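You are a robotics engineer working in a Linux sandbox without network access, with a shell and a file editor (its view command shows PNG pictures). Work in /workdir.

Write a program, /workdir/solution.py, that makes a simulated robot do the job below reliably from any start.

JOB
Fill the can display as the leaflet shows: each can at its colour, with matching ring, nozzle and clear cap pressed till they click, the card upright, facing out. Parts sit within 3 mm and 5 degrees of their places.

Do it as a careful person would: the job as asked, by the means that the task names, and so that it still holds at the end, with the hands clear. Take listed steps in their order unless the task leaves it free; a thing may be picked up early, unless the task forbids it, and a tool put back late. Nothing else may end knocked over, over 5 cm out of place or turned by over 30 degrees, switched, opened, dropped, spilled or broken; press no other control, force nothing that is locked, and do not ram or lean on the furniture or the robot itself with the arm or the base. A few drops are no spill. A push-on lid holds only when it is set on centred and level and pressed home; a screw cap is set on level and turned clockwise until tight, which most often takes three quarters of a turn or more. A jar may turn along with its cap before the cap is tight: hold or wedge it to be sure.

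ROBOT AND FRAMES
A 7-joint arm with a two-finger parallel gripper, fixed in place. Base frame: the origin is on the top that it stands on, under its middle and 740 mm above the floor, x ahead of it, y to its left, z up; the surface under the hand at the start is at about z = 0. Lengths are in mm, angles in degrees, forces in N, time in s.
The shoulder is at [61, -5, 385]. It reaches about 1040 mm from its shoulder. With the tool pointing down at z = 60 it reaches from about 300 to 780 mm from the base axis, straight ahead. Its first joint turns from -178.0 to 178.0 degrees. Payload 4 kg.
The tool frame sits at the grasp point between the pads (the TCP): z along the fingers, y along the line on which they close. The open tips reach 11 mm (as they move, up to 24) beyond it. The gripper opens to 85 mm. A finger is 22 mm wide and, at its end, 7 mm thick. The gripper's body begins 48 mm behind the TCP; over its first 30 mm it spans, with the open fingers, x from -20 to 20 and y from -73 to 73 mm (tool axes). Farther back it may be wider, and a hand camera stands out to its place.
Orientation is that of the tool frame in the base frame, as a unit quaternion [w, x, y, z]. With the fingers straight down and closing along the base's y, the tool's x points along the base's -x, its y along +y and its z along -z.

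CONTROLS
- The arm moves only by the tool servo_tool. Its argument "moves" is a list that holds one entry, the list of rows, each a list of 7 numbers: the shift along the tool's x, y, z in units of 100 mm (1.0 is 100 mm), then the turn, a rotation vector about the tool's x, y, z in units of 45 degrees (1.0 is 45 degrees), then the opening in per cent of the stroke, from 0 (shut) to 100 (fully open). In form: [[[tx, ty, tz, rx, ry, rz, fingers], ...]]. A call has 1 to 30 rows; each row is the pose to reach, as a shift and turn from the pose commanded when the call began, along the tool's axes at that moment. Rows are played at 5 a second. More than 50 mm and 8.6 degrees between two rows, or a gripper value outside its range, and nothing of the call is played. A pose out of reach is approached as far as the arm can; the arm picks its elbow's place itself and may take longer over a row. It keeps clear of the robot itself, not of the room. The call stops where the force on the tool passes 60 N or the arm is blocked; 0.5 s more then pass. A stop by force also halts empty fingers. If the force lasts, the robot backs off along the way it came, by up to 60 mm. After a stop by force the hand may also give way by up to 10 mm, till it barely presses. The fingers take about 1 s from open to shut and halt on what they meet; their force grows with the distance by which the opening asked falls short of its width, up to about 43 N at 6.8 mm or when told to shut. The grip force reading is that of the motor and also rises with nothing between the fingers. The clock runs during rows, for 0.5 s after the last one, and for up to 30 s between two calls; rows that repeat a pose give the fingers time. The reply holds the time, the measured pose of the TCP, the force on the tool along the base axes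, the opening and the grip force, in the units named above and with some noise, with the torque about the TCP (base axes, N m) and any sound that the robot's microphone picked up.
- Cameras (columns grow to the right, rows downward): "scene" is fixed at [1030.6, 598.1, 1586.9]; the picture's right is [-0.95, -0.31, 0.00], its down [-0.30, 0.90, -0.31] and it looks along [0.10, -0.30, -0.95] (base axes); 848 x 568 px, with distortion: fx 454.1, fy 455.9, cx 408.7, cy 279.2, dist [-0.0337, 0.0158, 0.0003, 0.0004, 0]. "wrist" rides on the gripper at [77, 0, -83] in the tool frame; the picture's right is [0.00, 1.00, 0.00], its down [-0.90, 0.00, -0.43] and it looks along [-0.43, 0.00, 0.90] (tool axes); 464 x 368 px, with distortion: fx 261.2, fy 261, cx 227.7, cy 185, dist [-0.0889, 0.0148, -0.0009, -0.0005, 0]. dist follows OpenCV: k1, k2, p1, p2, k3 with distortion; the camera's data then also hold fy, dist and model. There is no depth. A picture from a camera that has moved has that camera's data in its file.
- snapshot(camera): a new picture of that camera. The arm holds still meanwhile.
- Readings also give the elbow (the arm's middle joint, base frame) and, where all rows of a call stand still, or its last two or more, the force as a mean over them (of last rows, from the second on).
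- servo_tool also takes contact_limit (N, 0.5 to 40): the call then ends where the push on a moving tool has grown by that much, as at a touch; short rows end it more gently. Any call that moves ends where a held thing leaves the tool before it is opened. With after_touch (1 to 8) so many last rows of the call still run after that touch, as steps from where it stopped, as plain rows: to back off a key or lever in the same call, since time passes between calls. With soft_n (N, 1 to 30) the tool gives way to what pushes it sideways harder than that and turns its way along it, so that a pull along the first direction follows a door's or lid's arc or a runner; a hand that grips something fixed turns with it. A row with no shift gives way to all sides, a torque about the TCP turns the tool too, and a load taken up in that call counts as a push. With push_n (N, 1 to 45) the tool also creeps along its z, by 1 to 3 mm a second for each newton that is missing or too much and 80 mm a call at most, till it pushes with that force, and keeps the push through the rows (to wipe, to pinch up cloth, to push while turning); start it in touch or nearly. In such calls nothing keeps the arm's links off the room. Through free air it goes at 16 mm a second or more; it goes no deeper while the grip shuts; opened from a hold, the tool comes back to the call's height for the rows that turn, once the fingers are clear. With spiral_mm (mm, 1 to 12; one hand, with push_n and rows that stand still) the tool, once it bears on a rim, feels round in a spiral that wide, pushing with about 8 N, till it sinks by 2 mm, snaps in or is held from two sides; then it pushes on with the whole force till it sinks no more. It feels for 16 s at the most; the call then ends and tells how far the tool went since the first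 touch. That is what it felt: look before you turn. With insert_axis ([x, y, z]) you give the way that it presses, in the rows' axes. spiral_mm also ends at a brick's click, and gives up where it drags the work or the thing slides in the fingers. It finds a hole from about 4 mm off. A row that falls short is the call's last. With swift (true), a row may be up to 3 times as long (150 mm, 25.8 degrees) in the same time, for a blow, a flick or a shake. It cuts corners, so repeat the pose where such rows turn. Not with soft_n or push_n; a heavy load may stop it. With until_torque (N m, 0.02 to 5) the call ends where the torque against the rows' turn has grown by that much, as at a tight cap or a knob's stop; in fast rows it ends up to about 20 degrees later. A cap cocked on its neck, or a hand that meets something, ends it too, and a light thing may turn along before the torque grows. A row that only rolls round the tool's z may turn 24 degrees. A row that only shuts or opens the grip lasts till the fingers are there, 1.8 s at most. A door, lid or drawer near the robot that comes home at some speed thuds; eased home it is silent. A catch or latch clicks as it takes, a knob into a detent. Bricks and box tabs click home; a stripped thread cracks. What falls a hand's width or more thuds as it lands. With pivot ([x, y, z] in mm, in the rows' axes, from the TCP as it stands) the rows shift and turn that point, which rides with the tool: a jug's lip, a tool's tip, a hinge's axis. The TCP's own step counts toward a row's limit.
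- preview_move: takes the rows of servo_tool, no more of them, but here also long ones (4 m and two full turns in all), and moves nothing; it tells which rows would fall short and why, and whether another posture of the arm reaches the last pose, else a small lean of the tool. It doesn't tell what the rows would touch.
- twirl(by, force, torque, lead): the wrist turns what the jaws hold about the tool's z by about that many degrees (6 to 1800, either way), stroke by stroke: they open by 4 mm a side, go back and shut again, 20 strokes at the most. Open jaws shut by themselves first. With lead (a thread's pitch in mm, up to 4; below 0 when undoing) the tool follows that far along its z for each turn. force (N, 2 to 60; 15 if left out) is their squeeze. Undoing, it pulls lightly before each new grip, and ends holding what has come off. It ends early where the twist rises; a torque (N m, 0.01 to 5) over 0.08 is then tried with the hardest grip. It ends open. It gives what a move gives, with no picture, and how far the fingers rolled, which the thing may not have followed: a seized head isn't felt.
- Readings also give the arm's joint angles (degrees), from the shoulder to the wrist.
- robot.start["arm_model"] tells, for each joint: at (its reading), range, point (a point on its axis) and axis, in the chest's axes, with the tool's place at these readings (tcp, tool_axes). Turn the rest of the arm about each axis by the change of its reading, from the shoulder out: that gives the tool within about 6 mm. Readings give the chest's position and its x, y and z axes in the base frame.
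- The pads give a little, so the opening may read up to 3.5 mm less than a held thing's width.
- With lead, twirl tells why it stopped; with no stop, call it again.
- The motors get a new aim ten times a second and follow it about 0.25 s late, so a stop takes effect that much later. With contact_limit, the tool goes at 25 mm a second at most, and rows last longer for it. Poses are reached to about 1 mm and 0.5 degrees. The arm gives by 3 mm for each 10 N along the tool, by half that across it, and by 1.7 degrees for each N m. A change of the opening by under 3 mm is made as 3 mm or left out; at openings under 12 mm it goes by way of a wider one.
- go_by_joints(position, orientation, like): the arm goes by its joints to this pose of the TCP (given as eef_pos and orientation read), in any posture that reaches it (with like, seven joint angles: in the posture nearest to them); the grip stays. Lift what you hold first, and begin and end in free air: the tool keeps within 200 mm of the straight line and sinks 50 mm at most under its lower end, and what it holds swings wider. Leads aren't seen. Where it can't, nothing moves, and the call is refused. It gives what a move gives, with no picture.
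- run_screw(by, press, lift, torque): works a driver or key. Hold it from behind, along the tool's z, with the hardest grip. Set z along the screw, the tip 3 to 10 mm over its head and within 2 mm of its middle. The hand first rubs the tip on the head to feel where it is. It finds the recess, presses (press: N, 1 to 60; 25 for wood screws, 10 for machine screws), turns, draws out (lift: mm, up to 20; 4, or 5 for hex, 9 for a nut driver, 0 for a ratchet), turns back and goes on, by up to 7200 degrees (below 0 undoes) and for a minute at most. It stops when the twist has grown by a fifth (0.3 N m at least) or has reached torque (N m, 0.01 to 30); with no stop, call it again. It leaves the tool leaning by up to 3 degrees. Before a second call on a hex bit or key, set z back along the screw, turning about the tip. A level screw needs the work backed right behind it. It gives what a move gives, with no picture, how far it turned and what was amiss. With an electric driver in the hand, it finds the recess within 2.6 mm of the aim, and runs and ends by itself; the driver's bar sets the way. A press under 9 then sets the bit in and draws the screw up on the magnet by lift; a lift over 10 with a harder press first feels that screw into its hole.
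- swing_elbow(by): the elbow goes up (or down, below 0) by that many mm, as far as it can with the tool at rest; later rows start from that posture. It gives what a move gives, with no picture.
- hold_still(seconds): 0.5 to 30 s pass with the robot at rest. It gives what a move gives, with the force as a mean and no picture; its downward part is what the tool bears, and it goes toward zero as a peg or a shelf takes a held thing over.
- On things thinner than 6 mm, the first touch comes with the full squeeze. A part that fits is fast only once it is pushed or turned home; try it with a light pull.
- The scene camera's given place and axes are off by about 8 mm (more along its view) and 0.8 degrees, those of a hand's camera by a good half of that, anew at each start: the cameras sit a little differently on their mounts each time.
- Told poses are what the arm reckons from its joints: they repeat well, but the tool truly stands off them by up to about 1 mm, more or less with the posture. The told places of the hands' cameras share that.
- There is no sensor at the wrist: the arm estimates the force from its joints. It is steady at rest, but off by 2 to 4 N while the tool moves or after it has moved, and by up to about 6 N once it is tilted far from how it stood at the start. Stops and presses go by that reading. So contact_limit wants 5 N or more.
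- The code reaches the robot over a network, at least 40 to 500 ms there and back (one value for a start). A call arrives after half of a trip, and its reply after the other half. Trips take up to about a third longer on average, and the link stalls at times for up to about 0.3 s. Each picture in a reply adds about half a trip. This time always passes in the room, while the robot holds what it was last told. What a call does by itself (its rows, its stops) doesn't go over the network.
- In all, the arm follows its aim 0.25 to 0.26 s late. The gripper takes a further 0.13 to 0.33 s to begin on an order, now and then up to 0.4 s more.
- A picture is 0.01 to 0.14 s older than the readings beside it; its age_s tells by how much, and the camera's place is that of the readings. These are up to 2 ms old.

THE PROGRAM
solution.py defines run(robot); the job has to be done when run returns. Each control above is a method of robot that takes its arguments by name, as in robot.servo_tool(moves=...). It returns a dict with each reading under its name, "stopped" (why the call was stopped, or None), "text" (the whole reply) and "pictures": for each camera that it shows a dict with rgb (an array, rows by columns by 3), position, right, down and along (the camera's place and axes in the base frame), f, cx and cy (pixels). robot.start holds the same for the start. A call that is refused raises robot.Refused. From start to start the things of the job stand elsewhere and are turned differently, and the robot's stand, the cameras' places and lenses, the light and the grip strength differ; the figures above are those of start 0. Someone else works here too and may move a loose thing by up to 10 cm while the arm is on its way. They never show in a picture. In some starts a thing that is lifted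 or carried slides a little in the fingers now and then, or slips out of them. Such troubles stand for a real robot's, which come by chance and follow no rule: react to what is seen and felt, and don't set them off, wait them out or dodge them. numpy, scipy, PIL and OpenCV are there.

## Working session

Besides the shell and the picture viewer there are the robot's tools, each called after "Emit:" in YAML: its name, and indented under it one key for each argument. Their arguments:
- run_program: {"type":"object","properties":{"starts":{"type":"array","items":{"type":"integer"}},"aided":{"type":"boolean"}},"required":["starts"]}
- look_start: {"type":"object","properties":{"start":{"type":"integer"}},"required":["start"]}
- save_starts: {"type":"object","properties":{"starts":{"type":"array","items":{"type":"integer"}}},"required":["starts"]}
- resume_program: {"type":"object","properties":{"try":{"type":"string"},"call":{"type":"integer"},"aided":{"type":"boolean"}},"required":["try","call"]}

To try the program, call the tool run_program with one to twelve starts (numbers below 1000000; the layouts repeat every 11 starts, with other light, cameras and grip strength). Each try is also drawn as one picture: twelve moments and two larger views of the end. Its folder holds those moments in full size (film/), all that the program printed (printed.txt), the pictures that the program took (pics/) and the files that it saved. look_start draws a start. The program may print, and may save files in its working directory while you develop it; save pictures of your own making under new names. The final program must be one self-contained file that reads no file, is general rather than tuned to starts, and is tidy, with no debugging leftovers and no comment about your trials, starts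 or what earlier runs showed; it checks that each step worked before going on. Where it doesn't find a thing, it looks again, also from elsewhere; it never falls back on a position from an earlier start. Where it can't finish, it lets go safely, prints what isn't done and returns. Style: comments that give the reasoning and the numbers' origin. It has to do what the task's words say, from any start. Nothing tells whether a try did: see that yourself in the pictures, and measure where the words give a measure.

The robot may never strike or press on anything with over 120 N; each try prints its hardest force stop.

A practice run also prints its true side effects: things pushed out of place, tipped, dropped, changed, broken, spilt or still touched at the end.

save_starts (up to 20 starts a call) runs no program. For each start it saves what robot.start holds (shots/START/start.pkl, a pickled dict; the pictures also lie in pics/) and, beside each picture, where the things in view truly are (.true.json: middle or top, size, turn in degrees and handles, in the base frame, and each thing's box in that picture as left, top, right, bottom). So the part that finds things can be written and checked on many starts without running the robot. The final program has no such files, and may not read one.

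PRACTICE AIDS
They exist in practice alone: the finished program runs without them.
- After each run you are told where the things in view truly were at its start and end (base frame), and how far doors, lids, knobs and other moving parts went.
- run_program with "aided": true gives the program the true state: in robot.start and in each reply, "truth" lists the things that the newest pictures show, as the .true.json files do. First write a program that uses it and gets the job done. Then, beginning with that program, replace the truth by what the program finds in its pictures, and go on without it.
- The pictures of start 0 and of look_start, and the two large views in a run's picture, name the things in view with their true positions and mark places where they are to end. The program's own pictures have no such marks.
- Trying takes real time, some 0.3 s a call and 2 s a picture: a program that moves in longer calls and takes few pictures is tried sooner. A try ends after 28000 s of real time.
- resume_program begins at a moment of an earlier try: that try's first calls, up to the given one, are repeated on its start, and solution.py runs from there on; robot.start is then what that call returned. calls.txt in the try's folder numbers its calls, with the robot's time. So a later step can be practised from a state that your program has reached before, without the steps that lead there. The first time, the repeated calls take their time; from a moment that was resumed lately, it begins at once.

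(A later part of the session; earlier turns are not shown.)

```bash
cd /workdir; cat my/src/e_*.py my/src/f_*.py
```

```text
# ------------------------------------------------------------------------------ what is where

BOARD_HEIGHT = 8
SLIDE = np.array([1, 1, 0, 0, 0, .3])       # how a thing may be off that stands flat: x, y and yaw
PRESENT = .45                               # real parts give 0.6 to 1 in Scene.presence, bare places 0.2


def turned_over(T, part):
    return T @ pose(2 * part.pivot * Z, about(Y, 180))


class Scene:
    """The things of the job and their surroundings. A thing whose T is None is lost, or in the hand."""

    def __init__(self):
        self.camera = Camera()
        self.table, self.boards = None, []
        self.leaflet, self.holder, self.card = Leaflet('leaflet'), Holder('holder'), Card('card')
        self.parts = [Can('can', c) for c in COLOURS] + [Ring('ring', c) for c in COLOURS]
        self.parts += [Nozzle('nozzle') for _ in COLOURS] + [Cap('cap') for _ in COLOURS] + [self.card]

    def known(self, but=()):
        return [t for t in (self.leaflet, self.holder, *self.parts) if t.T is not None and t not in but]

    def opaque(self, but=()):
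        return [t for t in self.known(but) if not isinstance(t, Cap)]

    def stack(self, pocket):
        return [p for p in self.parts if p.seated and p.pocket == pocket]

    def display(self):
        return [self.holder] + [p for p in self.parts if p.seated]

    def home(self, part):
        """Where a part belongs: in the holder, or on its can as that really stands in its pocket."""
        T = self.holder.T @ part.seat
        for can in self.stack(part.pocket)[:1]:
            T[:2, 3] = can.T[:2, 3]
        return T

    def inside_table(self, places):
        """How far places lie inside the table's edge."""
        sides = np.roll(self.table, -1, 0) - self.table
        inward = sides[:, ::-1] * [-1, 1] / norm(sides, axis=1)[:, None]
        return (places[..., :2] @ inward.T - (self.table * inward).sum(1)).min(-1)

    def floor(self, places):
        """The height of the table or board under places."""
        height = np.zeros(places.shape[:-1])
        for board in self.boards:
            height[board.distance(places * [1, 1, 0] + 4 * Z) < 0] = BOARD_HEIGHT
        return height

    # -- laying outlines over pictures

    def masks(self, thing, views):
        # All views look down, so only what reaches higher than a thing can hide it.
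        cover = [t for t in self.opaque([thing]) if t.top > thing.top + 2]
        return [view.unhidden(cover + [h for h in view.held if h.original is not thing]) for view in views]

    def scorer(self, things, views):
        """A function that scores poses of the first thing, the others riding with it, at a blur in mm."""
        looks = [(view, thing, mask, inv(things[0].T) @ thing.T)
                 for thing in things for view, mask in zip(views, self.masks(thing, views))
                 if sample(mask, view.pixels(apply(thing.T, thing.skin() * 1.2))).any()]

        def score(poses, mm):
            return sum((view.match(thing, inv(view.T) @ poses @ relative, view.blur_for(thing, mm), mask, mm < 2)
                        for view, thing, mask, relative in looks), np.zeros(len(poses)))
        return score

    def fit(self, things, views, spread, axes=np.eye(3), doubt=None):
        """Move things, as one body, to where the views show them, and return the score. Spread tells how
        far they may be off along and about the axes; doubt, where given, what is likely."""
        start, middle, score = things[0].T, things[0].centre, self.scorer(things, views)
        spread = np.array(spread, float) + 1e-6
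        doubt = 2 * spread if doubt is None else np.array(doubt, float) + 1e-6

        def poses(x):
            return pose(middle + x[..., :3] @ axes.T, spin(x[..., 3:] @ axes.T)) @ shifted(start, -middle)

        x, reach = np.zeros(6), spread[:3].max()
        for share in (1, .4, .15, .05):
            # One standard deviation costs as much as a quarter of a pixel's miss on a small part.
            x = climb(lambda x: score(poses(x), reach * share) - 3 * np.log1p((x / doubt) ** 2).sum(1),
                      spread * share, x, 5, 24 * (spread > 1e-3).sum())
            if reach * share < .5:
                break
        move = poses(x) @ inv(start)
        for thing in things:
            thing.T = move @ thing.T
        return score(things[0].T[None], 1.5)[0]

    def presence(self, thing, views):
        """The share of a thing's visible outline that has an edge of the right kind, and how much of
        the outline is visible, in whole outlines."""
        found = visible = shares = 0
        paint = []
        for view, mask in zip(views, self.masks(thing, views)):
            pieces = [(strength, length, shows) for cue, strength, length, shows
                      in view.trace(thing, (inv(view.T) @ thing.T)[None], BLURS[1], mask) if cue in TINTS]
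            strength, length, shows = (np.hstack(p) for p in zip(*pieces))
            found += (np.clip(strength / .1, -1, 1) * length * shows).sum()
            visible += (length * shows).sum()
            shares += (length * shows).sum() / length.sum()
            if thing.colour:
                points = apply(thing.T, thing.paint(apply(inv(thing.T), view.T[None, :3, 3]))[0])
                shown = sample(mask, view.pixels(points)) > 0
                paint += list(likeness(thing.colour, *view.tints(points))[shown])
        # Print and glare take up to half of a label, but a ring can't pass for a can.
        painted = min(np.mean(paint) / .5, 1) if paint else 1
        return painted * found / max(visible, 1), shares

    def gone(self, thing, views):
        """Whether the last of the views that has a clear sight of a thing's place shows it empty."""
        for view in views[::-1]:
            present, visible = self.presence(thing, [view])
            if visible > .6 and thing.shows_from(view.T[:3, 3]):
                return present < PRESENT * .6
        return False

    def best_start(self, thing, views, starts, mm, count=1):
        thing.T = starts[len(starts) // 2]
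        masks = [view.unhidden(self.opaque([thing])) for view in views]
        scores = sum(view.match(thing, inv(view.T) @ starts, view.blur_for(thing, mm), mask)
                     for view, mask in zip(views, masks))
        return starts[np.argsort(-scores)[:count]]

    def choose(self, thing, views, starts, spread):
        """Fit the thing from each start and keep the best."""
        results = []
        for thing.T in starts:
            score = self.fit([thing], views, spread)
            # In doubt, as for a nozzle seen from afar, standing is the likelier.
            results.append((score - abs(score) * .03 * (thing.T[2, 2] < .7), thing.T))
        score, thing.T = max(results, key=lambda result: result[0])
        return score

    # -- the surroundings

    def find_table(self, views):
        points = chart_points(0, step=6)
        for _ in range(2):
            green = cv2.blur(chart(views, 'table', points), (3, 3))
            count, labels, stats, _ = cv2.connectedComponentsWithStats(np.uint8(green > .25))
            large = np.isin(labels, 1 + np.flatnonzero(stats[1:, cv2.CC_STAT_AREA] > 400))
            if not large.any():
                raise Trouble('the table is not in view')
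            tints = np.hstack([view.tints(points[large]) for view in views])
            self.camera.table_tint += np.median(tints[:2, likeness('table', *tints) > .05], axis=1)
        self.table = np.float64(cv2.convexHull(np.float32(points[large][:, :2]))[:, 0])

    def find_leaflet(self, views):
        """Its lower edge is somewhere on the border of the bare table or boards, with table under its foot."""
        points = chart_points(0, step=6)
        bare = cv2.GaussianBlur(chart(views, 'table', points) + chart(views, 'wood', points), (0, 0), 2)
        back = -np.stack(np.gradient(bare), -1)
        border = (norm(back, axis=-1) > .06) & (abs(bare - .4) < .2)
        starts = on_surface(points[border], np.degrees(np.arctan2(-back[border, 0], back[border, 1])))
        starts = starts[self.inside_table(apply(starts, 90 * Y[None])[:, 0]) > 0]
        self.choose(self.leaflet, views, self.best_start(self.leaflet, views, starts, 12, 5), 12 * SLIDE * [1, 1, 1, 1, 1, .6])
        self.fit([self.leaflet], views, 3 * SLIDE)

    def find_holder(self, views):
        """Any two of its coloured patches, at the right distance, give a guess."""
        holder, points, guesses = self.holder, chart_points(30), []
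        riders = self.display()[1:]
        hidden_by = self.opaque([holder] + riders)
        patches = {c: summits(chart(views, c, points, hidden_by), points, 7, .1, 8) for c in COLOURS}
        for first, second in itertools.combinations(COLOURS, 2):
            for a, b in itertools.product(patches[first], patches[second]):
                if abs(norm(b - a) - (POCKET_X[second] - POCKET_X[first])) < 25:
                    guess = on_surface((a + b) / 2, np.degrees(np.arctan2(*(b - a)[1::-1])))
                    guesses.append(guess @ pose([-(POCKET_X[first] + POCKET_X[second]) / 2, 21, -30]))
        old = holder.T
        if guesses:
            self.choose(holder, views, self.best_start(holder, views, np.array(guesses), 6, 3), 6 * SLIDE)
        if not guesses or self.presence(holder, views)[0] < PRESENT:
            holder.T = old
            return False
        for part in riders:
            part.T = holder.T @ inv(old) @ part.T
        return True

    def calibrate(self, views):
        """Find the camera's true seat on the hand, as that with which all views agree on the holder."""
        holder, x = self.holder, np.zeros(9)
        start, masks = holder.T, self.masks(holder, views)
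        doubt = np.array([4, 4, 4, .5, .5, .5])             # the stated error of the camera's mount

        def poses(x):
            return pose(x[..., :3], spin(x[..., 3:6])), start @ on_surface(x[..., 6:] * [1, 1, 0], x[..., 8])

        def score(x):
            offset, T = poses(x)
            return sum(view.match(holder, inv(view.told @ offset) @ T, blur, mask, blur < 2)
                       for view, mask in zip(views, masks)) - 6 * ((x[:, :6] / doubt) ** 2).sum(1)

        for blur, share in zip(BLURS[[3, 2, 1, 0, 0]], (1, .6, .3, .12, .05)):
            x = climb(score, share * np.r_[doubt, 3, 3, 1], x, 10, 200)
        self.camera.offset, holder.T = poses(x)

    def find_boards(self, views):
        points = chart_points(BOARD_HEIGHT)
        wood = (chart(views, 'wood', points, self.opaque()) > .3) & (self.inside_table(points) > -10)
        wood = cv2.morphologyEx(np.uint8(wood), cv2.MORPH_OPEN, np.ones((3, 3)))
        count, labels, stats, _ = cv2.connectedComponentsWithStats(wood)
        self.boards = []
        for label in 1 + np.flatnonzero(stats[1:, cv2.CC_STAT_AREA] > 1000):
            middle, size, yaw = cv2.minAreaRect(np.float32(points[labels == label][:, :2]))
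            self.boards.append(Thing('board', on_surface([*middle, 0], yaw), (*np.add(size, 3), BOARD_HEIGHT)))

    # -- the loose parts

    def rests(self, part, place):
        """Poses in which a part may rest at a place: standing, and for the tall ones lying."""
        foot = place * [1, 1, 0] + self.floor(place[None])[0] * Z
        if part is self.card:
            return on_surface(foot, np.arange(0, 180, 10))
        lying = pose(foot + part.width / 2 * Z, about(Z, np.arange(0, 360, 30)) @ about(Y, 90))
        lying = lying @ pose(-part.pivot * Z)
        return np.vstack([pose(foot)[None], lying[:0 if isinstance(part, Ring) else None]])

    def locate(self, part, views, place, within, guess=None):
        """Fit a part in whatever way it rests near a place, and return the score."""
        rests = self.rests(part, place)
        shifts = np.stack(grid(*[np.linspace(-within, within, 7)] * 2, [0]), -1)
        kinds = [rests] if part is self.card else [rests[:1], rests[1:]]
        starts = [self.best_start(part, views, shifted(kind[:, None], shifts).reshape(-1, 4, 4), within / 4)[0]
                  for kind in kinds if len(kind)]
        starts += [turned_over(start, part) for start in starts[1:]] + ([] if guess is None else [guess])
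        reach = max(within / 4, 2)
        spread = [2 * reach, 2 * reach, 0, 0, 0, 5] if part is self.card else [reach, reach, 2, 6, 6, 6]
        return self.choose(part, views, starts, spread)

    def settle(self, part, views):
        """A part that seems to stand or lie nearly flat does so exactly: fit it again that way."""
        tilt = angle_from_up(part.T[:3, 2])
        flat = 90 * round(tilt / 90)
        if abs(tilt - flat) > (25 if isinstance(part, Nozzle) else 6 if flat != 90 else 3):
            return
        axis = np.cross(Z, part.T[:3, 2] + 1e-9 * X)
        axes = about(axis / norm(axis), flat - tilt) @ part.T[:3, :3]
        lift = (part.width if flat == 90 else part.height) / 2
        floors = np.array([0, BOARD_HEIGHT])
        misses = abs(part.centre[2] - lift - floors)
        best = (misses + 3 * (floors != self.floor(part.centre[None]))).argmin()
        if misses[best] < 5:
            part.T = pose([*part.centre[:2], floors[best] + lift], axes) @ pose(-part.height / 2 * Z)
            self.fit([part], views, [1.5, 1.5, 0, 0, 0, 2 * (flat == 90 or not part.round)])

    def face_card(self, views):
        """Turn the card's frame so that -y is its purple side, which has far less green than the white one."""
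        points, votes = apply(self.card.T, np.stack(grid(np.linspace(-40, 40, 9), [0], [25, 35, 45]), -1)), 0
        for view, mask in zip(views, self.masks(self.card, views)):
            red, blue, _ = view.tints(points)
            shows, eye = sample(mask, view.pixels(points)), apply(inv(self.card.T), view.T[None, :3, 3])[0]
            if abs(eye[1]) > .15 * norm(eye):
                votes += (shows * np.clip(red + blue - .3, -.15, .15)).sum() * eye[1] / norm(eye) ** 2
        if votes > 0:
            self.card.T = self.card.T @ pose(axes=about(Z, 180))

    def find(self, part, views):
        """Search the views for a part, and for its lost twins; tell whether it was found."""
        twins = [p for p in self.parts if p.name == part.name and p.T is None and p is not part]
        kind, z, blur, within = {Can: (part.colour, 35, 12, 24), Ring: (part.colour, 14, 12, 10),
                                 Nozzle: ('white', 18, 4, 6), Cap: ('clear', 28, 12, 12),
                                 Card: ('white', 70, 3, 30)}[type(part)]
        part.T, points, found = None, chart_points(z), []
        values = chart(views, kind, points, self.opaque() + ROBOT) * (self.inside_table(points) > 15)
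        for place in summits(values, points, blur, .12, 5 + 3 * len(twins) + 5 * (part is self.card)):
            score = self.locate(part, views, place, within)
            present, visible = self.presence(part, views)
            if present > PRESENT and visible > .6:
                found.append((present ** 2 * score / visible ** .5, part.T))
            self.report_candidate(part, place, score, present, visible)
        part.T, waiting = None, [part] + twins
        for _, T in sorted(found, key=lambda f: -f[0]):
            centre = apply(T, part.height / 2 * Z[None])
            if waiting and all(t.distance(centre)[0] > part.width / 5 for t in self.known() + ROBOT):
                waiting[0].T = T
                self.settle(waiting.pop(0), views)
        if part is self.card and part.T is not None:
            self.face_card(views)
        return part.T is not None

    def find_all(self, parts, views):
        for name in dict.fromkeys(part.name for part in parts):
            self.find(next(part for part in parts if part.name == name), views)

    def report_candidate(self, *a):
        pass


# ------------------------------------------------------------------------------------ moving

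STROKE = 85
TOUCH = 7           # the force estimate is off by up to 4 N in motion, so a touch must be firmer than that
BERTH = 45          # the room that the arm leaves round things on its way


class Dropped(Trouble):
    """The part is no longer between the fingers."""


class Arm:
    """Moves the robot, clear of all that the scene holds. The load is the part in the fingers,
    and grip its pose in the tool frame."""

    def __init__(self, robot, scene):
        self.robot, self.scene = robot, scene
        self.load = self.grip = None
        self.asked = 100
        self.clicks = 0
        self.unknown_below = 290        # until they are found, things may reach as high as the leaflet
        self.note(robot.start)

    def note(self, reply):
        w, *xyz = reply['orientation']
        self.T = pose(reply['eef_pos'], Rotation.from_quat([*xyz, w]).as_matrix())
        self.joints, self.opening = np.array(reply['joint angles']), reply['opening']
        self.push = reply.get('mean force', reply['force'])[2]
        self.clicks += any(sound in str(reply.get('heard')) for sound in ('snap', 'click'))
        # The pads give by up to 3.5 mm.
        if self.load and self.opening < max(self.load.width - 4, self.load.width * .4):
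            part, self.load = self.load, None
            part.last_seen = self.T[:3, 3] * [1, 1, 0]
            raise Dropped(f'the {part.name} slipped out of the fingers')
        return reply['stopped']

    def look(self):
        view = View(self.scene.camera, self.robot.snapshot(camera='wrist')['pictures']['wrist'], self.opening)
        if self.load:
            held = copy.copy(self.load)
            held.T, held.original = view.tool @ self.grip, self.load
            view.held = [held]
        return view

    # -- room

    def clearance(self, joints, opening=None, loaded=True, ignore=(), floor=0):
        """The least gap between the arm, in each of these postures, and anything else."""
        balls = hand_balls(self.opening if opening is None else opening)
        if loaded and self.load:
            balls = np.vstack([balls, np.c_[apply(self.grip, self.load.balls()[:, :3]), self.load.balls()[:, 3]]])
        tools, elbows, wrists = forward(joints)
        forearm = np.stack([wrists + (elbows - wrists) * k for k in (0, .25, .5)], 1)
        centres = np.concatenate([apply(tools, balls[:, :3]), forearm], 1)
        radii = np.r_[balls[:, 3], [52] * 3]
        below = [centres[..., 2] - max(floor, self.unknown_below)] + [b.distance(centres) for b in self.scene.boards]
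        gaps = np.min(below, 0) - radii
        # The height of a surface is known far better than the place of a thing.
        gaps = np.minimum(gaps * 8, gaps + 14)
        if self.scene.table is not None:
            # Other furniture may stand beside the table.
            gaps = np.minimum(gaps, np.maximum(self.scene.inside_table(centres) + 90, centres[..., 2] - 300) - radii)
        low, high = centres.min((0, 1)), centres.max((0, 1))
        for thing in self.scene.known(ignore) + ROBOT:
            if norm(thing.centre - thing.centre.clip(low, high)) < norm(thing.size) + 52 + BERTH:
                gaps = np.minimum(gaps, thing.distance(centres) - radii)
        return gaps.min(1)

    def raised(self, joints):
        """The posture itself and higher ones like it, drawn in where the arm is too short."""
        T = forward(joints)[0]
        inward = (SHOULDER - T[:3, 3]) * [1, 1, 0]
        result = [joints]
        for rise in (50, 120, 200, 300):
            options = postures(shifted(T, rise * Z + np.outer([0, .08, .16, .25, -.2, -.5], inward)))
            for pair in options:
                change = np.nan_to_num(abs(pair - joints).max(1), nan=np.inf)
                if change.min() < 100:
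                    result.append(pair[change.argmin()])
                    break
        return result

    def route(self, goal):
        """The shortest chain of straight joint moves that keeps its berth, less near its two ends."""
        ends = np.array([self.joints, goal])
        end_places, end_gaps = forward(ends)[0][:, :3, 3], self.clearance(ends)
        nodes = self.raised(self.joints), self.raised(goal)
        checked = {}

        def lack(a, b):
            key = a.tobytes(), b.tobytes()
            if key not in checked:
                path = np.linspace(a, b, int(abs(b - a).max() / 2.5) + 2)
                away = norm(forward(path)[0][:, None, :3, 3] - end_places, axis=-1)
                wanted = np.minimum((end_gaps * .8 + away * .2).min(1), BERTH)
                gaps = self.clearance(path)
                checked[key] = np.inf if gaps.min() < min(5, end_gaps.min() - 2) else (wanted - gaps).max()
            return checked[key]

        chains = [[self.joints] + [a] * (i > 0) + [b] * (j > 0) + [goal]
                  for (i, a), (j, b) in itertools.product(*map(enumerate, nodes))]
        chains.sort(key=lambda chain: (abs(np.diff(chain, axis=0)).max(1) + 25).sum())
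        best, least = None, np.inf
        for chain in chains:
            worst = max(lack(a, b) for a, b in zip(chain, chain[1:]))
            if worst < least:
                best, least = chain, worst
            if least <= 0:
                break
        if best is None:
            raise Trouble('no clear way for the arm')
        return best

    # -- moves

    def travel(self, goal):
        """Go to a posture, round whatever is in the way."""
        chain = self.route(goal)
        for a, b in zip(chain, chain[1:]):
            # go_by_joints leaves the straight joint move where its arc is too wide, so swings go in pieces.
            for joints in np.linspace(a, b, int((abs(b - a) / [65, 50, 90, 60, 170, 90, 340]).max()) + 2)[1:]:
                T = forward(joints)[0]
                *xyz, w = Rotation.from_matrix(T[:3, :3]).as_quat().tolist()
                try:
                    stopped = self.note(self.robot.go_by_joints(
                        position=T[:3, 3].tolist(), orientation=[w, *xyz], like=joints.tolist()))
                except self.robot.Refused:
                    stopped = self.follow(forward(np.linspace(self.joints, joints, 6)[1:])[0])
                if stopped or norm(self.T[:3, 3] - T[:3, 3]) > 25:
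                    raise Trouble(f'the arm did not get through ({stopped})')

    def play(self, poses, **options):
        """Play poses as rows. They count from the measured pose, so any steady sag carries over."""
        rows = [[*(inv(self.T) @ T)[:3, 3] / 100, *turn_between(self.T, T) / 45, self.asked] for T in poses]
        return self.note(self.robot.servo_tool(moves=[np.array(rows).tolist()], **options))

    def follow(self, corners, step=40, rest=2, **options):
        """Go along straight lines through poses, and rest there for some rows as the motors catch up."""
        poses = []
        for a, b in zip([self.T, *corners], corners):
            shift, turn = b[:3, 3] - a[:3, 3], turn_between(a, b)
            count = int(max(norm(shift) / step, norm(turn) / 7)) + 1
            poses += [pose(a[:3, 3] + shift * k, a[:3, :3] @ spin(turn * k)) for k in np.arange(1, count + 1) / count]
        while len(poses) + rest > 30:
            stopped = self.play(poses[:20] + poses[19:20] * 2, **options)
            if stopped:
                return stopped
            poses = poses[20:]
        return self.play(poses + poses[-1:] * rest, **options)

    def reach(self, T, within=.4):
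        """Go straight to a pose, and correct till the readings agree with it."""
        for _ in range(3):
            stopped = self.follow([T])
            if stopped:
                raise Trouble(f'the hand was stopped ({stopped})')
            if norm(self.T[:3, 3] - T[:3, 3]) < within and norm(turn_between(self.T, T)) < within:
                return
        if norm(self.T[:3, 3] - T[:3, 3]) > within + 4:
            raise Trouble('the hand fell short of its place')

    def rise(self, by):
        self.follow([shifted(self.T, by * Z)], step=25, rest=1)

    def feel(self, T):
        """Move slowly to a pose, and tell whether something was touched on the way."""
        return bool(self.follow([T], step=4, contact_limit=TOUCH))

    def press(self, force):
        """Push straight down till a click or that force, then take the load off. Tell if it clicked."""
        self.play([self.T] * 3)
        start, rest, clicks, asked = self.T[:3, 3], self.push, self.clicks, np.zeros(3)
        while self.clicks == clicks and self.push - rest < force and asked[2] > -30:
            # The arm gives 1 mm for 1.7 N, and partly sideways, which would drag the light holder along.
            step = np.r_[(.8 * (start - self.T[:3, 3])[:2]).clip(-1, 1), -2.5]
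            asked += step
            if self.play([shifted(self.T, step)] * 3):
                break
        self.play([shifted(self.T, self.T[:3, 3] - start - asked)] * 3)
        return self.clicks > clicks

    def fingers(self, opening):
        self.asked = min(100 * opening / STROKE, 100)
        self.play([self.T] * 2)

    def take(self, part):
        """Shut the fingers on a part where the scene has it."""
        self.fingers(0)
        if not max(part.width - 4, part.width * .4) < self.opening < part.width + 3:
            self.fingers(part.width + 2 * PLAY)
            raise Trouble(f'the fingers did not close on the {part.name}')
        self.load, self.grip, part.T = part, squared(inv(self.T) @ part.T, part), None

    def release(self, play=6):
        part, self.load = self.load, None
        part.T = self.T @ self.grip
        self.fingers(part.width + 2 * play)


def squared(grip, part):
    """A part's pose in the tool frame, as flat pads leave it: in the middle and square to them."""
    pitch = np.degrees(np.arctan2(grip[0, 2], grip[2, 2]))
    facing = 180 * (not part.round and grip[1, 1] < 0)
    return pose(grip[:3, 3] * [1, 0, 1], about(Y, pitch) @ about(Z, facing))
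```

```bash
cd /workdir; cat my/src/g_*.py my/src/h_*.py
```

```text
# ------------------------------------------------------------------------- choosing hand poses

PLAY = 8                                # between each open finger and a part: several times the error of a fit
HEADINGS = np.arange(0, 360, 15)


def crowding(gap):
    """The cost of passing a thing by this gap."""
    return np.where(gap > 2.5, 3 * np.maximum(1 - gap / 20, 0) ** 2, np.inf)


def grips(part):
    """The ways to hold a part, as its poses in the tool frame, and what each costs in firmness. The
    hand may lean about the line of closing, and the pads may bear nearer their tips or corners."""
    hold, lean, depth, side = grid(part.holds, np.arange(-180, 180, 10), [2, 4, 6.5, 10, 15], [0, -6, 6])
    axes, tip = downward(0, lean), fingertip(part.width)
    offset = np.stack([side, 0 * side, depth - tip], -1)
    held = inv(pose(np.outer(hold, Z) + (axes @ offset[..., None])[..., 0], axes))
    x, _, z = np.moveaxis(apply(held, np.outer(np.linspace(*part.wall, 60), Z)), -1, 0)
    wall = part.wall[1] - part.wall[0]
    borne = wall * ((abs(x) < 10.5) & (z < tip) & (z > tip - 37)).mean(1)
    firm = np.minimum(borne / part.bearing, 1)
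    cost = 3 * (1 - firm) + .03 * abs(side) + .3 * (hold != part.holds[0])
    body = hand_balls(part.width)[-15:]
    fits = (firm > .4) & ((part.distance(body[:, :3], held) - body[:, 3]).min(1) > 5)
    return held[fits], cost[fits]


class Planner:
    """Chooses where the hand should stand to look at, take or put a thing."""

    def __init__(self, arm):
        self.arm, self.scene = arm, arm.scene

    def vantage(self, place, distance, earlier=(), subject=()):
        """A posture from which the camera sees a place, from another side than in the earlier views."""
        heading, pitch, scale = grid(HEADINGS, [12, 25, 38, 50], [1, 1.25, 1.6])
        axes = downward(heading, pitch - 18)
        # The place is to show a little above the picture's middle, clear of the fingers.
        sight = axes @ about(-Y, 18) @ Z
        eyes = place - sight * (distance * scale)[:, None]
        joints, cost = easiest(pose(eyes - axes @ CAMERA[:3, 3], axes))
        cost = cost / 2 + 2 * (scale - 1) + abs(pitch - 30) / 40 + abs(joints - self.arm.joints).max(1) / 120
        for view in earlier:
            other = (place - view.T[:3, 3]) / norm(place - view.T[:3, 3])
            cost += 4 * np.maximum(1 - norm(sight - other, axis=1) / .7, 0)
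        rays = place + (eyes - place)[:, None] * np.linspace(.1, 1, 19)[:, None]
        for thing in self.scene.opaque(subject):
            cost += .3 * np.clip(12 - thing.distance(rays).min(1), 0, 15)
        usable = np.flatnonzero(np.isfinite(cost))
        if len(usable):
            cost[usable] += crowding((self.arm.clearance(joints[usable]) - 20) / 2)
        if not np.isfinite(cost).any():
            raise Trouble('no place to look from')
        return joints[np.nanargmin(cost)]

    def rough_costs(self, tools):
        """What hand poses cost by their lean and by the arm's posture alone."""
        lean, sideways = angle_from_up(-tools[..., :3, 2]), abs(tools[..., 2, 1])
        cost = np.full(lean.shape, np.inf)
        usable = (lean < 66) & (sideways < .4)
        if usable.any():
            cost[usable] = easiest(tools[usable])[1] + (lean[usable] / 40) ** 2 + 3 * sideways[usable]
        return cost

    def best_pose(self, part, tools, rough, rise, **surroundings):
        """Of these hand poses at a part, the cheapest that can also be come to from straight above."""
        tools, cost = tools[np.argsort(rough)[:48]], np.sort(rough)[:48]
        column = shifted(tools[:, None], np.outer([0, 12, 30, rise / 2, rise], Z))
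        both = postures(column)
        strains = strain(both).max(1)
        joints = both[np.arange(len(both)), :, strains.argmin(1)]
        cost = cost + strains.min(1) / 2 + abs(np.diff(joints, axis=1)).max((1, 2)) / 60
        usable = np.flatnonzero(np.isfinite(cost))
        if not len(usable):
            return np.inf, None, None
        joints = joints[usable]
        gaps = self.arm.clearance(joints.reshape(-1, 7), part.width + 2 * surroundings.pop('play'),
                                  False, **surroundings).reshape(len(usable), -1).min(1)
        shut = self.arm.clearance(joints[:, 0], part.width, False, **surroundings)
        cost = cost[usable] + crowding(np.minimum(gaps, shut))
        best = cost.argmin()
        return cost[best], tools[usable[best]], joints[best, -1]

    def surroundings(self, part, T):
        """What counts as being in the way of the hand at a part in pose T. On a can the fingers come
        close to what is under the part, and need only stay above the part's underside."""
        under = [p for p in self.scene.parts if p.seated and norm((p.centre - T[:3, 3])[:2]) < 25 and T[2, 3] > 90]
        return dict(ignore=[part] + under, floor=T[2, 3] if under else 0)

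    def take_poses(self, part):
        """The part's frame turned every way that makes no difference, beginning with its y level."""
        if not part.round:
            return part.T @ pose(axes=about(Z, [0, 180]))
        up = part.T[2, :3]
        return part.T @ pose(axes=about(Z, HEADINGS + np.degrees(np.arctan2(up[1], up[0]))))

    def seat_poses(self, part):
        """The poses in which the part is home. The card may lean out a little in its slot, which takes
        the hand away from the caps."""
        turns = about(Z, HEADINGS) if part.round else about(X, [0, 3])
        return self.scene.home(part) @ pose(axes=turns)

    def spare_poses(self, part, lying):
        """Poses on a free, flat spot where the hand can come from any side."""
        places = chart_points(0, step=20).reshape(-1, 3)
        places[:, 2] = self.scene.floor(places)
        room = np.min([t.distance(places + 15 * Z) for t in self.scene.known([part]) + ROBOT]
                      + [self.scene.inside_table(places)], 0)
        footprint = cylindrical(max(part.size[0], part.height * lying) / 2 + 12, np.radians(HEADINGS), 0)
        flat = (self.scene.floor(places[:, None] + footprint) == places[:, 2:]).all(1)
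        reach = norm((places - SHOULDER)[:, :2], axis=1)
        merit = np.minimum(room, 150) - np.maximum(abs(reach - 520) - 100, 0) - 500 * ~flat
        merit -= .03 * norm(places - self.scene.holder.centre, axis=1)
        places = places[np.argsort(-merit)[:12:4], None]
        if not lying:
            return pose(places, about(Z, HEADINGS)).reshape(-1, 4, 4)
        turns = (about(Z, HEADINGS)[:, None] @ about(Y, [90, -90])).reshape(-1, 3, 3)
        return (pose(places + part.width / 2 * Z, turns) @ pose(-part.height / 2 * Z)).reshape(-1, 4, 4)

    def goals(self, part):
        """Where a part may be brought, each with the cost of the further handling that it leaves."""
        yield 'home', 0, self.seat_poses(part)
        yield 'standing', 5, self.spare_poses(part, False)
        if part.round:
            yield 'lying', 10, self.spare_poses(part, True)

    def put(self, part, poses, grip):
        """Cost, hand pose and posture above it for bringing a part in this grip to one of these poses."""
        tools = poses @ inv(grip)
        return self.best_pose(part, tools, self.rough_costs(tools), part.entry + HOVER,
                              play=6, **self.surroundings(part, poses[0]))

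    def take(self, part, shunned=()):
        """The hand pose at which to take a part, and the posture above it: chosen together with the
        pose for putting it, since the grip is the same for both."""
        held, firmness = grips(part)
        tools = self.take_poses(part) @ inv(held)[:, None]
        rough = self.rough_costs(tools)
        for tool in shunned:
            rough += 3 * (abs(tools[..., :3, :3] - tool[:3, :3]).max((-1, -2)) < .45)
        best = np.inf, None, None
        for _, extra, poses in self.goals(part):
            if extra >= best[0]:
                break
            usable = np.flatnonzero(np.isfinite(rough.min(1)))
            turned = [self.rough_costs(poses @ inv(held[i])).min() for i in usable]
            bounds = extra + firmness[usable] + rough[usable].min(1) + turned
            for bound, i in sorted(zip(bounds, usable))[:150]:
                if bound >= best[0]:
                    break
                rise = max(part.top - tools[i, rough[i].argmin(), 2, 3] + 45, 50)
                cost, tool, joints = self.best_pose(part, tools[i], rough[i], rise,
                                                    play=PLAY, **self.surroundings(part, part.T))
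                cost += extra + firmness[i]
                if cost < best[0]:
                    faces = [held[i]] if part.round else [squared(inv(tool) @ part.T, part)]
                    cost += self.put(part, poses, faces[0])[0]
                if cost < best[0]:
                    best = cost, tool, joints
        if best[1] is None:
            raise Trouble(f'the hand finds no room to take the {part.name}')
        return best[1:]


# ----------------------------------------------------------------------------------- the job

HOVER = 45          # a carried part arrives this far above where it would first touch
# Where a part rests on its mate instead of going in, these offsets are tried in turn. A ring has
# the least play, 1.3 mm all round, so the offsets are that far apart.
PECKS = [(0, 0), (0, 0)] + [(r * np.cos(a), r * np.sin(a)) for r, turn in ((1.6, 0), (3, .5))
                            for a in (np.array([0, 3, 1, 4, 2, 5]) + turn) * np.pi / 3]
# Overview pictures as (bearing, the camera's distance from the base axis, its height, its pitch outwards).
SWEEP = ([(b, 360, 520, -12) for b in (3, -30, -63)] + [(b, 520, 500, 15) for b in (-45, -15, 15, 45, 75)]
         + [(b, 360, 520, -12) for b in (69, 36)])


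class Job:
    def __init__(self, robot):
        self.scene = Scene()
        self.arm = Arm(robot, self.scene)
        self.planner = Planner(self.arm)

    # -- looking

    def look_at(self, place, distance, count, subject=(), earlier=()):
        views = []
        for _ in range(count):
            self.arm.travel(self.planner.vantage(place, distance, [*earlier, *views], subject))
            views.append(self.arm.look())
        return views

    def sweep(self):
        """Pictures of the whole table, each taken from over a part of it that has been seen to be table."""
        scene, views = self.scene, []
        for bearing, out, height, pitch in SWEEP:
            eye = SHOULDER * X + cylindrical(out, np.radians(bearing), height)
            if scene.table is None or scene.inside_table(eye) > -20:
                axes = downward(bearing + 180, -pitch - 25.5)
                self.arm.travel(easiest(pose(eye - axes @ CAMERA[:3, 3], axes))[0])
                views.append(self.arm.look())
                if scene.leaflet.T is None:
                    scene.find_table(views)
        return views

    def survey(self):
        scene, arm = self.scene, self.arm
        arm.fingers(STROKE)
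        arm.rise(max(400 - arm.T[2, 3], 0))
        views = self.sweep()
        scene.find_leaflet(views)
        arm.unknown_below = 140             # the cans are the next tallest
        if not scene.find_holder(views):
            views += self.search_holder()
        views += self.look_at(scene.holder.centre, 290, 4, [scene.holder])
        scene.calibrate(views)
        scene.fit([scene.leaflet], views, 3 * SLIDE)
        # Tall things first, since they hide others and their colours would pass for rings.
        tall, small = scene.parts[:4] + [scene.card], scene.parts[4:-1]
        scene.find_boards(views)
        scene.find_all(tall, views)
        scene.find_boards(views)
        scene.find_all(small, views)
        # Nozzles and caps are faint from afar: go closer wherever small parts seem to be, then start afresh.
        for place in [p.centre for p in small if p.T is not None]:
            if sum(view.shows(place, 420) for view in views) < 2:
                views += self.look_at(place, 300, 1, small, [v for v in views if v.shows(place, 420)])
        for part in small:
            part.T = None
        scene.find_all(small, views)
        for part in tall:
            if part.T is None:
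                self.search(part)
        arm.unknown_below = 0

    def search_places(self, near):
        """Places to look at, one picture's width apart over the table, the nearest first."""
        places = chart_points(0, step=220).reshape(-1, 3)
        places = places[(self.scene.inside_table(places) > 20) & (norm(places - SHOULDER * X, axis=1) < 950)]
        places = [p for p in places if min(t.distance(p[None] + Z)[0] for t in self.scene.opaque() + ROBOT) > 0]
        return [near] + sorted(places, key=lambda p: norm(p - near))

    def search_with(self, find, near, name):
        """Look round a place, then ever further off, till find succeeds on the latest pictures."""
        views = []
        for i, place in enumerate(self.search_places(near)):
            try:
                views = views[-4:] + self.look_at(place, 340, 2 if i else 3)
            except Dropped:
                raise
            except Trouble:
                continue
            if find(views):
                return views
        raise Trouble(f'the {name} is nowhere to be seen')

    def search_holder(self):
        holder = self.scene.holder
        near = np.array([520., 0, 0]) if holder.T is None else holder.centre
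        return self.search_with(self.scene.find_holder, near, holder.name)

    def search(self, part):
        near = self.scene.holder.centre if part.last_seen is None else part.last_seen
        part.T = None
        self.search_with(lambda views: self.scene.find(part, views), near, part.name)

    def inspect(self, part):
        """Measure a loose part from two sides. Anything near it that has gone from its place is
        found again too, since it may now stand in the hand's way."""
        scene = self.scene
        for _ in range(4):
            if part.T is None:
                self.search(part)
            part.last_seen = part.centre
            views = self.look_at(part.centre, 165 + part.height / 2, 2, [part])
            scene.locate(part, views, part.last_seen, 8 + part.height / 10, part.T)
            if all(scene.presence(part, [view])[0] > PRESENT for view in views):
                scene.settle(part, views)
                gone = [p for p in scene.known([part, scene.leaflet]) if not p.seated and scene.gone(p, views)]
                for other in gone:
                    self.find_again(other, views)
                if not gone or not scene.gone(part, self.look_at(part.centre, 200, 1, [part])):
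                    return views
            part.T = None
            scene.find(part, views)
        raise Trouble(f'the {part.name} cannot be made out')

    def find_again(self, thing, views):
        if thing is self.scene.holder:
            if not self.scene.find_holder(views):
                self.search_holder()
        else:
            thing.last_seen = thing.centre
            if not self.scene.find(thing, views):
                self.search(thing)

    # -- taking

    def check_place(self, part, views):
        """Take one more picture of a part that the hand is coming to, and fit it afresh."""
        view, before = self.arm.look(), part.T
        self.scene.fit([part], [view], [1.5, 1.5, 0, 0, 0, 1.5], doubt=[2, 2, 0, 0, 0, 2])
        if norm(part.T[:3, 3] - before[:3, 3]) > 5 or self.scene.presence(part, [view])[0] < PRESENT:
            part.T = before
            raise Trouble(f'the {part.name} is no longer where it was')
        return view

    def pick(self, part):
        arm, scene = self.arm, self.scene
        arm.fingers(STROKE)
        views = self.inspect(part)
        tool, above = self.planner.take(part, part.shunned)
        relative = inv(part.T) @ tool
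        arm.fingers(part.width + 2 * PLAY)
        arm.travel(above)
        top = arm.T[2, 3]
        try:
            self.check_place(part, views)
            arm.reach(shifted(part.T @ relative, (top - tool[2, 3]) * Z), 1.5)
            if arm.feel(part.T @ relative) and arm.T[2, 3] > tool[2, 3] + 2:
                part.shunned.append(tool)
                raise Trouble(f'the fingers met something beside the {part.name}')
            self.check_place(part, views)
            arm.reach(part.T @ relative)
            arm.take(part)
        except Trouble:
            arm.rise(top - arm.T[2, 3])
            raise
        bottom = apply(arm.T @ arm.grip, part.skin())[:, 2].min()
        tops = [t.top for t in scene.known([scene.leaflet]) if t.distance(arm.T[None, :3, 3])[0] < 150]
        arm.rise(max(max(tops, default=0) + 20 - bottom, 60))

    # -- putting

    def check_grip(self, view):
        """See whether the part has slid or swung between the pads."""
        arm, part = self.arm, self.arm.load
        part.T = view.tool @ arm.grip
        self.scene.fit([part], [view], [2.5, 0, 2.5, 0, 3, 0], view.tool[:3, :3], doubt=[.4, 0, .4, 0, .7, 0])
        arm.grip, part.T = inv(view.tool) @ part.T, None
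        view.held[0].T = view.tool @ arm.grip

    def check_display(self, views, pocket):
        """Measure the holder, and the can that a part is to go on. Tell whether it is about where it was."""
        scene = self.scene
        before = scene.holder.T
        scene.fit(scene.display(), views, 2 * SLIDE)
        if scene.presence(scene.holder, views[-1:])[0] < PRESENT:
            self.find_again(scene.holder, views[-1:])
        if abs(scene.holder.T - before)[:3, 3].max() > 8 or norm(turn_between(before, scene.holder.T)) > 3:
            return False
        if scene.stack(pocket):
            scene.fit(scene.stack(pocket), views, [1, 1, 0, 0, 0, 0], doubt=[.6, .6, 0, 0, 0, 0])
        return True

    def hand_for(self, goal):
        """The hand pose, nearest to the present one, that holds the load at a goal."""
        arm = self.arm
        if arm.load.round:
            turn = goal[:3, :3].T @ (arm.T @ arm.grip)[:3, :3]
            goal = goal @ pose(axes=about(Z, np.degrees(np.arctan2(turn[1, 0] - turn[0, 1], turn[0, 0] + turn[1, 1]))))
        return goal @ inv(arm.grip)

    def deliver(self, part):
        """Bring the part in the hand home if this grip allows it, else to where it can be taken anew."""
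        arm = self.arm
        for _ in range(4):
            options = []
            for name, extra, poses in self.planner.goals(part):
                if extra < min(options, default=[np.inf])[0]:
                    cost, tool, above = self.planner.put(part, poses, arm.grip)
                    options.append((cost + extra, name, tool, above))
            cost, name, tool, above = min(options, key=lambda option: option[0])
            if not np.isfinite(cost):
                break
            goal = tool @ arm.grip
            arm.travel(above)
            view = arm.look()
            self.check_grip(view)
            if norm(turn_between(self.hand_for(goal), tool)) > 8:
                continue
            if name != 'home':
                self.set_down(part, goal)
                if not arm.load:
                    return
                continue
            in_holder = inv(self.scene.home(part)) @ goal
            if self.check_display([view], part.pocket):
                return self.insert(part, in_holder, view)
        raise Trouble(f'there is no room to put the {part.name} in')

    def set_down(self, part, goal):
        arm = self.arm
        arm.reach(shifted(self.hand_for(goal), 12 * Z), 1)
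        arm.feel(shifted(self.hand_for(goal), -10 * Z))
        if part is self.scene.card:
            return self.regrip_card(goal[2, 3])
        arm.release()
        arm.rise(part.top - arm.T[2, 3] + 50)

    def regrip_card(self, floor):
        """Only an upright hand fits between the caps. So the card is stood on its edge, where the
        half-open fingers keep it from falling while the hand rights itself about them."""
        arm, card = self.arm, self.scene.card
        arm.release(5)
        card.T = on_surface([*card.T[:2, 3], floor], np.degrees(np.arctan2(card.T[1, 0], card.T[0, 0])))
        held, firmness = grips(card)
        facing = pose(axes=about(Z, 180 * ((inv(card.T) @ arm.T)[1, 1] < 0)))
        upright = [i for i in np.argsort(firmness) if held[i, 2, 2] < -.999][0]
        relative = facing @ inv(held[upright])
        arm.reach(card.T @ relative, 1)
        self.scene.fit([card], [arm.look()], [3, 0, 0, 0, 0, 0], card.T[:3, :3])
        arm.reach(card.T @ relative)
        arm.take(card)
        arm.rise(60)

    def insert(self, part, in_holder, first_view):
        arm, scene, views = self.arm, self.scene, [first_view]
        clicks, lift = arm.clicks, (part.entry + 5) * Z
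        for peck in PECKS:
            arm.reach(shifted(self.hand_for(scene.home(part) @ in_holder), lift), 1.5)
            views.append(arm.look())
            self.check_grip(views[-1])
            if not self.check_display(views, part.pocket):
                arm.rise(HOVER)
                return self.deliver(part)
            # A touch may shift the holder, so only the next picture counts after it.
            views, home = [], scene.home(part)
            tool = shifted(self.hand_for(home @ in_holder), home[:3, :2] @ peck)
            arm.reach(shifted(tool, lift), .3)
            arm.feel(shifted(tool, -6 * Z))
            gap = arm.T[2, 3] - tool[2, 3]
            if arm.clicks > clicks or gap < part.engaged and (not part.snaps or arm.press(22)):
                return self.leave(part)
            if arm.T[2, 3] - tool[2, 3] < min(part.engaged, 5):
                return self.leave(part, pressed=False)
            arm.rise(lift[2] - gap)
        arm.rise(HOVER)
        raise Trouble(f'the {part.name} does not go in')

    def leave(self, part, pressed=True):
        """Let go of a part that is in its place, and make sure that it is."""
        arm, scene = self.arm, self.scene
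        arm.release()
        part.T = scene.home(part)
        arm.rise(max(part.top - arm.T[2, 3] + 45, 50))
        if not pressed and not self.press_home(part):
            raise Trouble(f'the {part.name} did not click')
        part.seated = True
        views = [arm.look()]
        self.check_display(views, part.pocket)
        if not part.snaps and scene.gone(part, views):
            part.seated = False
            raise Trouble(f'the {part.name} did not stay in its place')

    def press_home(self, part):
        """A weak grip slides on a part before it clicks; then the fingertips press on its top instead."""
        arm = self.arm
        opening = 25 if isinstance(part, Ring) else 0       # astride the valve cup, or together
        arm.fingers(opening)
        heading = np.degrees(np.arctan2(arm.T[1, 1], arm.T[0, 1])) - 90
        tool = pose(part.T[:3, 3] + (part.height + fingertip(opening)) * Z, downward(heading))
        clicks = arm.clicks
        arm.reach(shifted(tool, 30 * Z), 1)
        arm.reach(shifted(tool, 12 * Z))
        arm.feel(shifted(tool, -4 * Z))
        clicked = arm.clicks > clicks or arm.press(35)
        arm.rise(50)
        arm.fingers(STROKE)
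        return clicked

    # -- the whole

    def fit_part(self, part):
        for _ in range(7):
            try:
                if not self.arm.load:
                    self.pick(part)
                self.deliver(part)
            except Trouble as trouble:
                print(f'{trouble}; trying again')
            if part.seated:
                return
        raise Trouble(f'the {part.name} could not be fitted')

    def fill(self):
        scene = self.scene
        self.survey()
        for kind in (Can, Ring, Nozzle, Cap, Card):
            # The nearest first, since the hand leans over them to reach the farther ones.
            parts = sorted((p for p in scene.parts if isinstance(p, kind)),
                           key=lambda p: np.inf if p.T is None else norm((p.centre - SHOULDER)[:2]))
            for part, pocket in zip(parts, COLOURS):
                if kind in (Nozzle, Cap):
                    part.pocket = pocket
                self.fit_part(part)


def run(robot):
    job = Job(robot)
    try:
        job.fill()
    except Trouble as trouble:
        print(f'Stopped: {trouble}.')
    left = [part.name for part in job.scene.parts if not part.seated]
    print('Not done: ' + ', '.join(left) + '.' if left else 'The display is filled.')
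```

```bash
cd /workdir/my; cat off.py t1.py t2.py v1.py lay.py
```

```text
import sys,glob,json,time,os,subprocess; sys.path.insert(0,'/workdir/my')
os.environ['OMP_NUM_THREADS']=os.environ['OPENBLAS_NUM_THREADS']='1'
import cv2; cv2.setNumThreads(1)
subprocess.run([sys.executable,'/workdir/my/build.py'])
from sol import *
from util import load,montage
np.set_printoptions(suppress=True,precision=1,linewidth=170)
def truth(s): return json.load(open(f'/workdir/shots/{s%11}/pics/000_scene.true.json'))['things']
def mkview(cam,f,op=85):
    v=View(cam,load(f),op); v.name=f; return v
def overlay(v,things,k=1.,mask=None,box=None,size=None):
    box=box or (0,0); size=size or (int(464*k),int(368*k))
    rgb=v.rgb if mask is None else np.uint8(v.rgb*(.55+.45*mask[...,None]))
    im=cv2.warpAffine(rgb,np.array([[k,0,-k*box[0]],[0,k,-k*box[1]]],float),size,flags=cv2.INTER_CUBIC)
    for t in things:
        if t.T is None: continue
        e=apply(inv(t.T),v.T[None,:3,3])
        for P,c in (t.outline(e) if hasattr(t,'outline') else [(rectangle(0,0,*t.size,(12,12)),0)]):
            for p in (v.pixels(apply(t.T,P.reshape(-1,3)))-box)*k:
                if abs(p).max()<3000: cv2.circle(im,(int(p[0]*8),int(p[1]*8)),7,(255,0,255) if c else (0,255,255),-1,cv2.LINE_AA,3)
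    return im
def zoom(v,t,others=(),mask=None,px=380):
    a=v.pixels(apply(t.T,t.skin())); c=(a.min(0)+a.max(0))/2; h=(a.max(0)-a.min(0)).max()/2*1.3+6
    return overlay(v,[t,*others],px/2/h,mask,tuple(c-h),(px,px))
def errs(sc,s):
    out=[]
    for t in truth(s):
        n=t['name'].replace(' pocket','').replace(' colour','').replace('spray ','').replace('clear over','').replace('can display ','').replace('display ','')
        c=[p for p in sc.known() if p.name==n]
        if not c: out.append(f'{n} MISSING'); continue
        p=min(c,key=lambda p:norm(p.centre-t['centre'])); e=norm(p.centre-t['centre']); dt=angle_from_up(p.T[:3,2])-t['tilt']
        dy=(np.degrees(np.arctan2(p.T[1,0],p.T[0,0]))-t['yaw']+180)%360-180 if not p.round else 0
        if e>3 or abs(dt)>4 or abs(dy)>2: out.append(f'{n} {p.centre-t["centre"]} dt{dt:.0f} dy{dy:.0f}')
    return out
from off import *
def one(s):
    t0=time.time(); sc=Scene(); vs=[mkview(sc.camera,f) for f in sorted(glob.glob(f'/workdir/runs/008_start{s}/pics/*wrist.png'))]
    C=[]; sc.report_candidate=lambda p,pl,score,pr,vi:C.append(f'{p.name} {p.centre.round()} t{angle_from_up(p.T[:3,2]):.0f} s{score:.0f} p{pr:.2f} v{vi:.1f}')
    ts=[]
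    def lap(): ts.append(time.time()-t0-sum(ts))
    sc.find_table(vs); lap(); sc.find_leaflet(vs); lap(); ok=sc.find_holder(vs); lap(); sc.calibrate(vs); lap(); sc.find_boards(vs); lap()
    for p in sc.parts[:4]+[sc.card]+sc.parts[4:-1]:
        if p.T is None: sc.find(p,vs); lap()
    open(f'/tmp/cand{s}.txt','w').write('\n'.join(C))
    print(s,'tint',sc.camera.table_tint*100,'leaf',sc.leaflet.T[:2,3],'%.2f'%sc.presence(sc.leaflet,vs)[0],'off',sc.camera.offset[:3,3],[b.size[:2].round() for b in sc.boards],'t',np.array(ts).sum().round(),'lost',[p.name for p in sc.parts if p.T is None],errs(sc,s),flush=True)
    if len(sys.argv)==2: print(np.array(ts))
    pts=chart_points(8); tot=np.zeros(pts.shape); w=np.zeros(pts.shape[:2])+1e-6
    for v in vs:
        m=sample(v.unhidden([sc.leaflet]),v.pixels(pts))*(500/norm(pts-v.T[:3,3],axis=-1))**8; tot+=m[...,None]*sample(v.rgb,v.pixels(pts)); w+=m
    im=np.uint8(tot/w[...,None]); px=lambda P:np.int32(((P[:,:2]-pts[0,0,:2])/3)[:,::-1].round())
    cv2.polylines(im,[px(sc.table)],True,(0,255,255))
    for t in sc.known()+sc.boards: cv2.polylines(im,[cv2.convexHull(px(apply(t.T,t.skin())))],True,(255,0,255))
    return im[::-1,::-1].copy()
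if __name__=='__main__':
    from multiprocessing import Pool
    with Pool(2) as P: montage(P.map(one,[int(a) for a in sys.argv[1:]],1),3,'/workdir/my/a.png')
from off import *
ims=[]
for s,ix in ((0,(1,2,3,4)),(6,(1,2,3,4)),(5,(1,2,3,4))):
    sc=Scene(); vs=[mkview(sc.camera,f) for f in sorted(glob.glob(f'/workdir/runs/008_start{s}/pics/*wrist.png'))]
    sc.find_table(vs); sc.find_leaflet(vs); print(sc.leaflet.T[:2,3],sc.presence(sc.leaflet,vs))
    ims+=[overlay(vs[i],[sc.leaflet],1,vs[i].unhidden()) for i in ix]
montage(ims,4,'a.png')
import sys,glob; sys.path.insert(0,'/workdir/my')
from util import *
fs=sorted(glob.glob(sys.argv[1]))
if len(sys.argv)>4: fs=[fs[int(i)] for i in sys.argv[4].split(',')]
print(fs)
montage([load(f)['rgb'] for f in fs],int(sys.argv[2]),'my/a.png',float(sys.argv[3]))
import sys,glob; sys.path.insert(0,'/workdir/my')
from util import *
ims=[]
for s in range(11):
    c=load(f'shots/{s}/pics/000_scene.png')
    x,y=np.meshgrid(np.arange(1050,-150,-3.),np.arange(900,-900,-3.),indexing='ij')
    uv=proj(c,np.stack([x,y,x*0],-1)).reshape(*x.shape,2).astype(np.float32)
    im=cv2.remap(c['rgb'],uv[...,0],uv[...,1],cv2.INTER_CUBIC); im=np.clip(im*(130/np.mean(im[100:300,200:400])),0,255).astype(np.uint8)
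    cv2.putText(im,str(s),(10,40),0,1.3,(255,255,0),3); cv2.circle(im,(300,330),5,(255,0,0),-1); cv2.circle(im,(300,330),240,(255,0,0),1)
    ims.append(im)
    T=json.load(open(f'shots/{s}/pics/000_scene.true.json'))['things']
    print(s,' '.join('%s(%d,%d,%d%s%s)'%(''.join(w[0] for w in t['name'].split()),*t['centre'],';y%d'%t['yaw'] if 'display' in t['name'] else '',';t%d'%t['tilt'] if t['tilt'] else '') for t in T))
montage(ims,3,'my/a.png')
```

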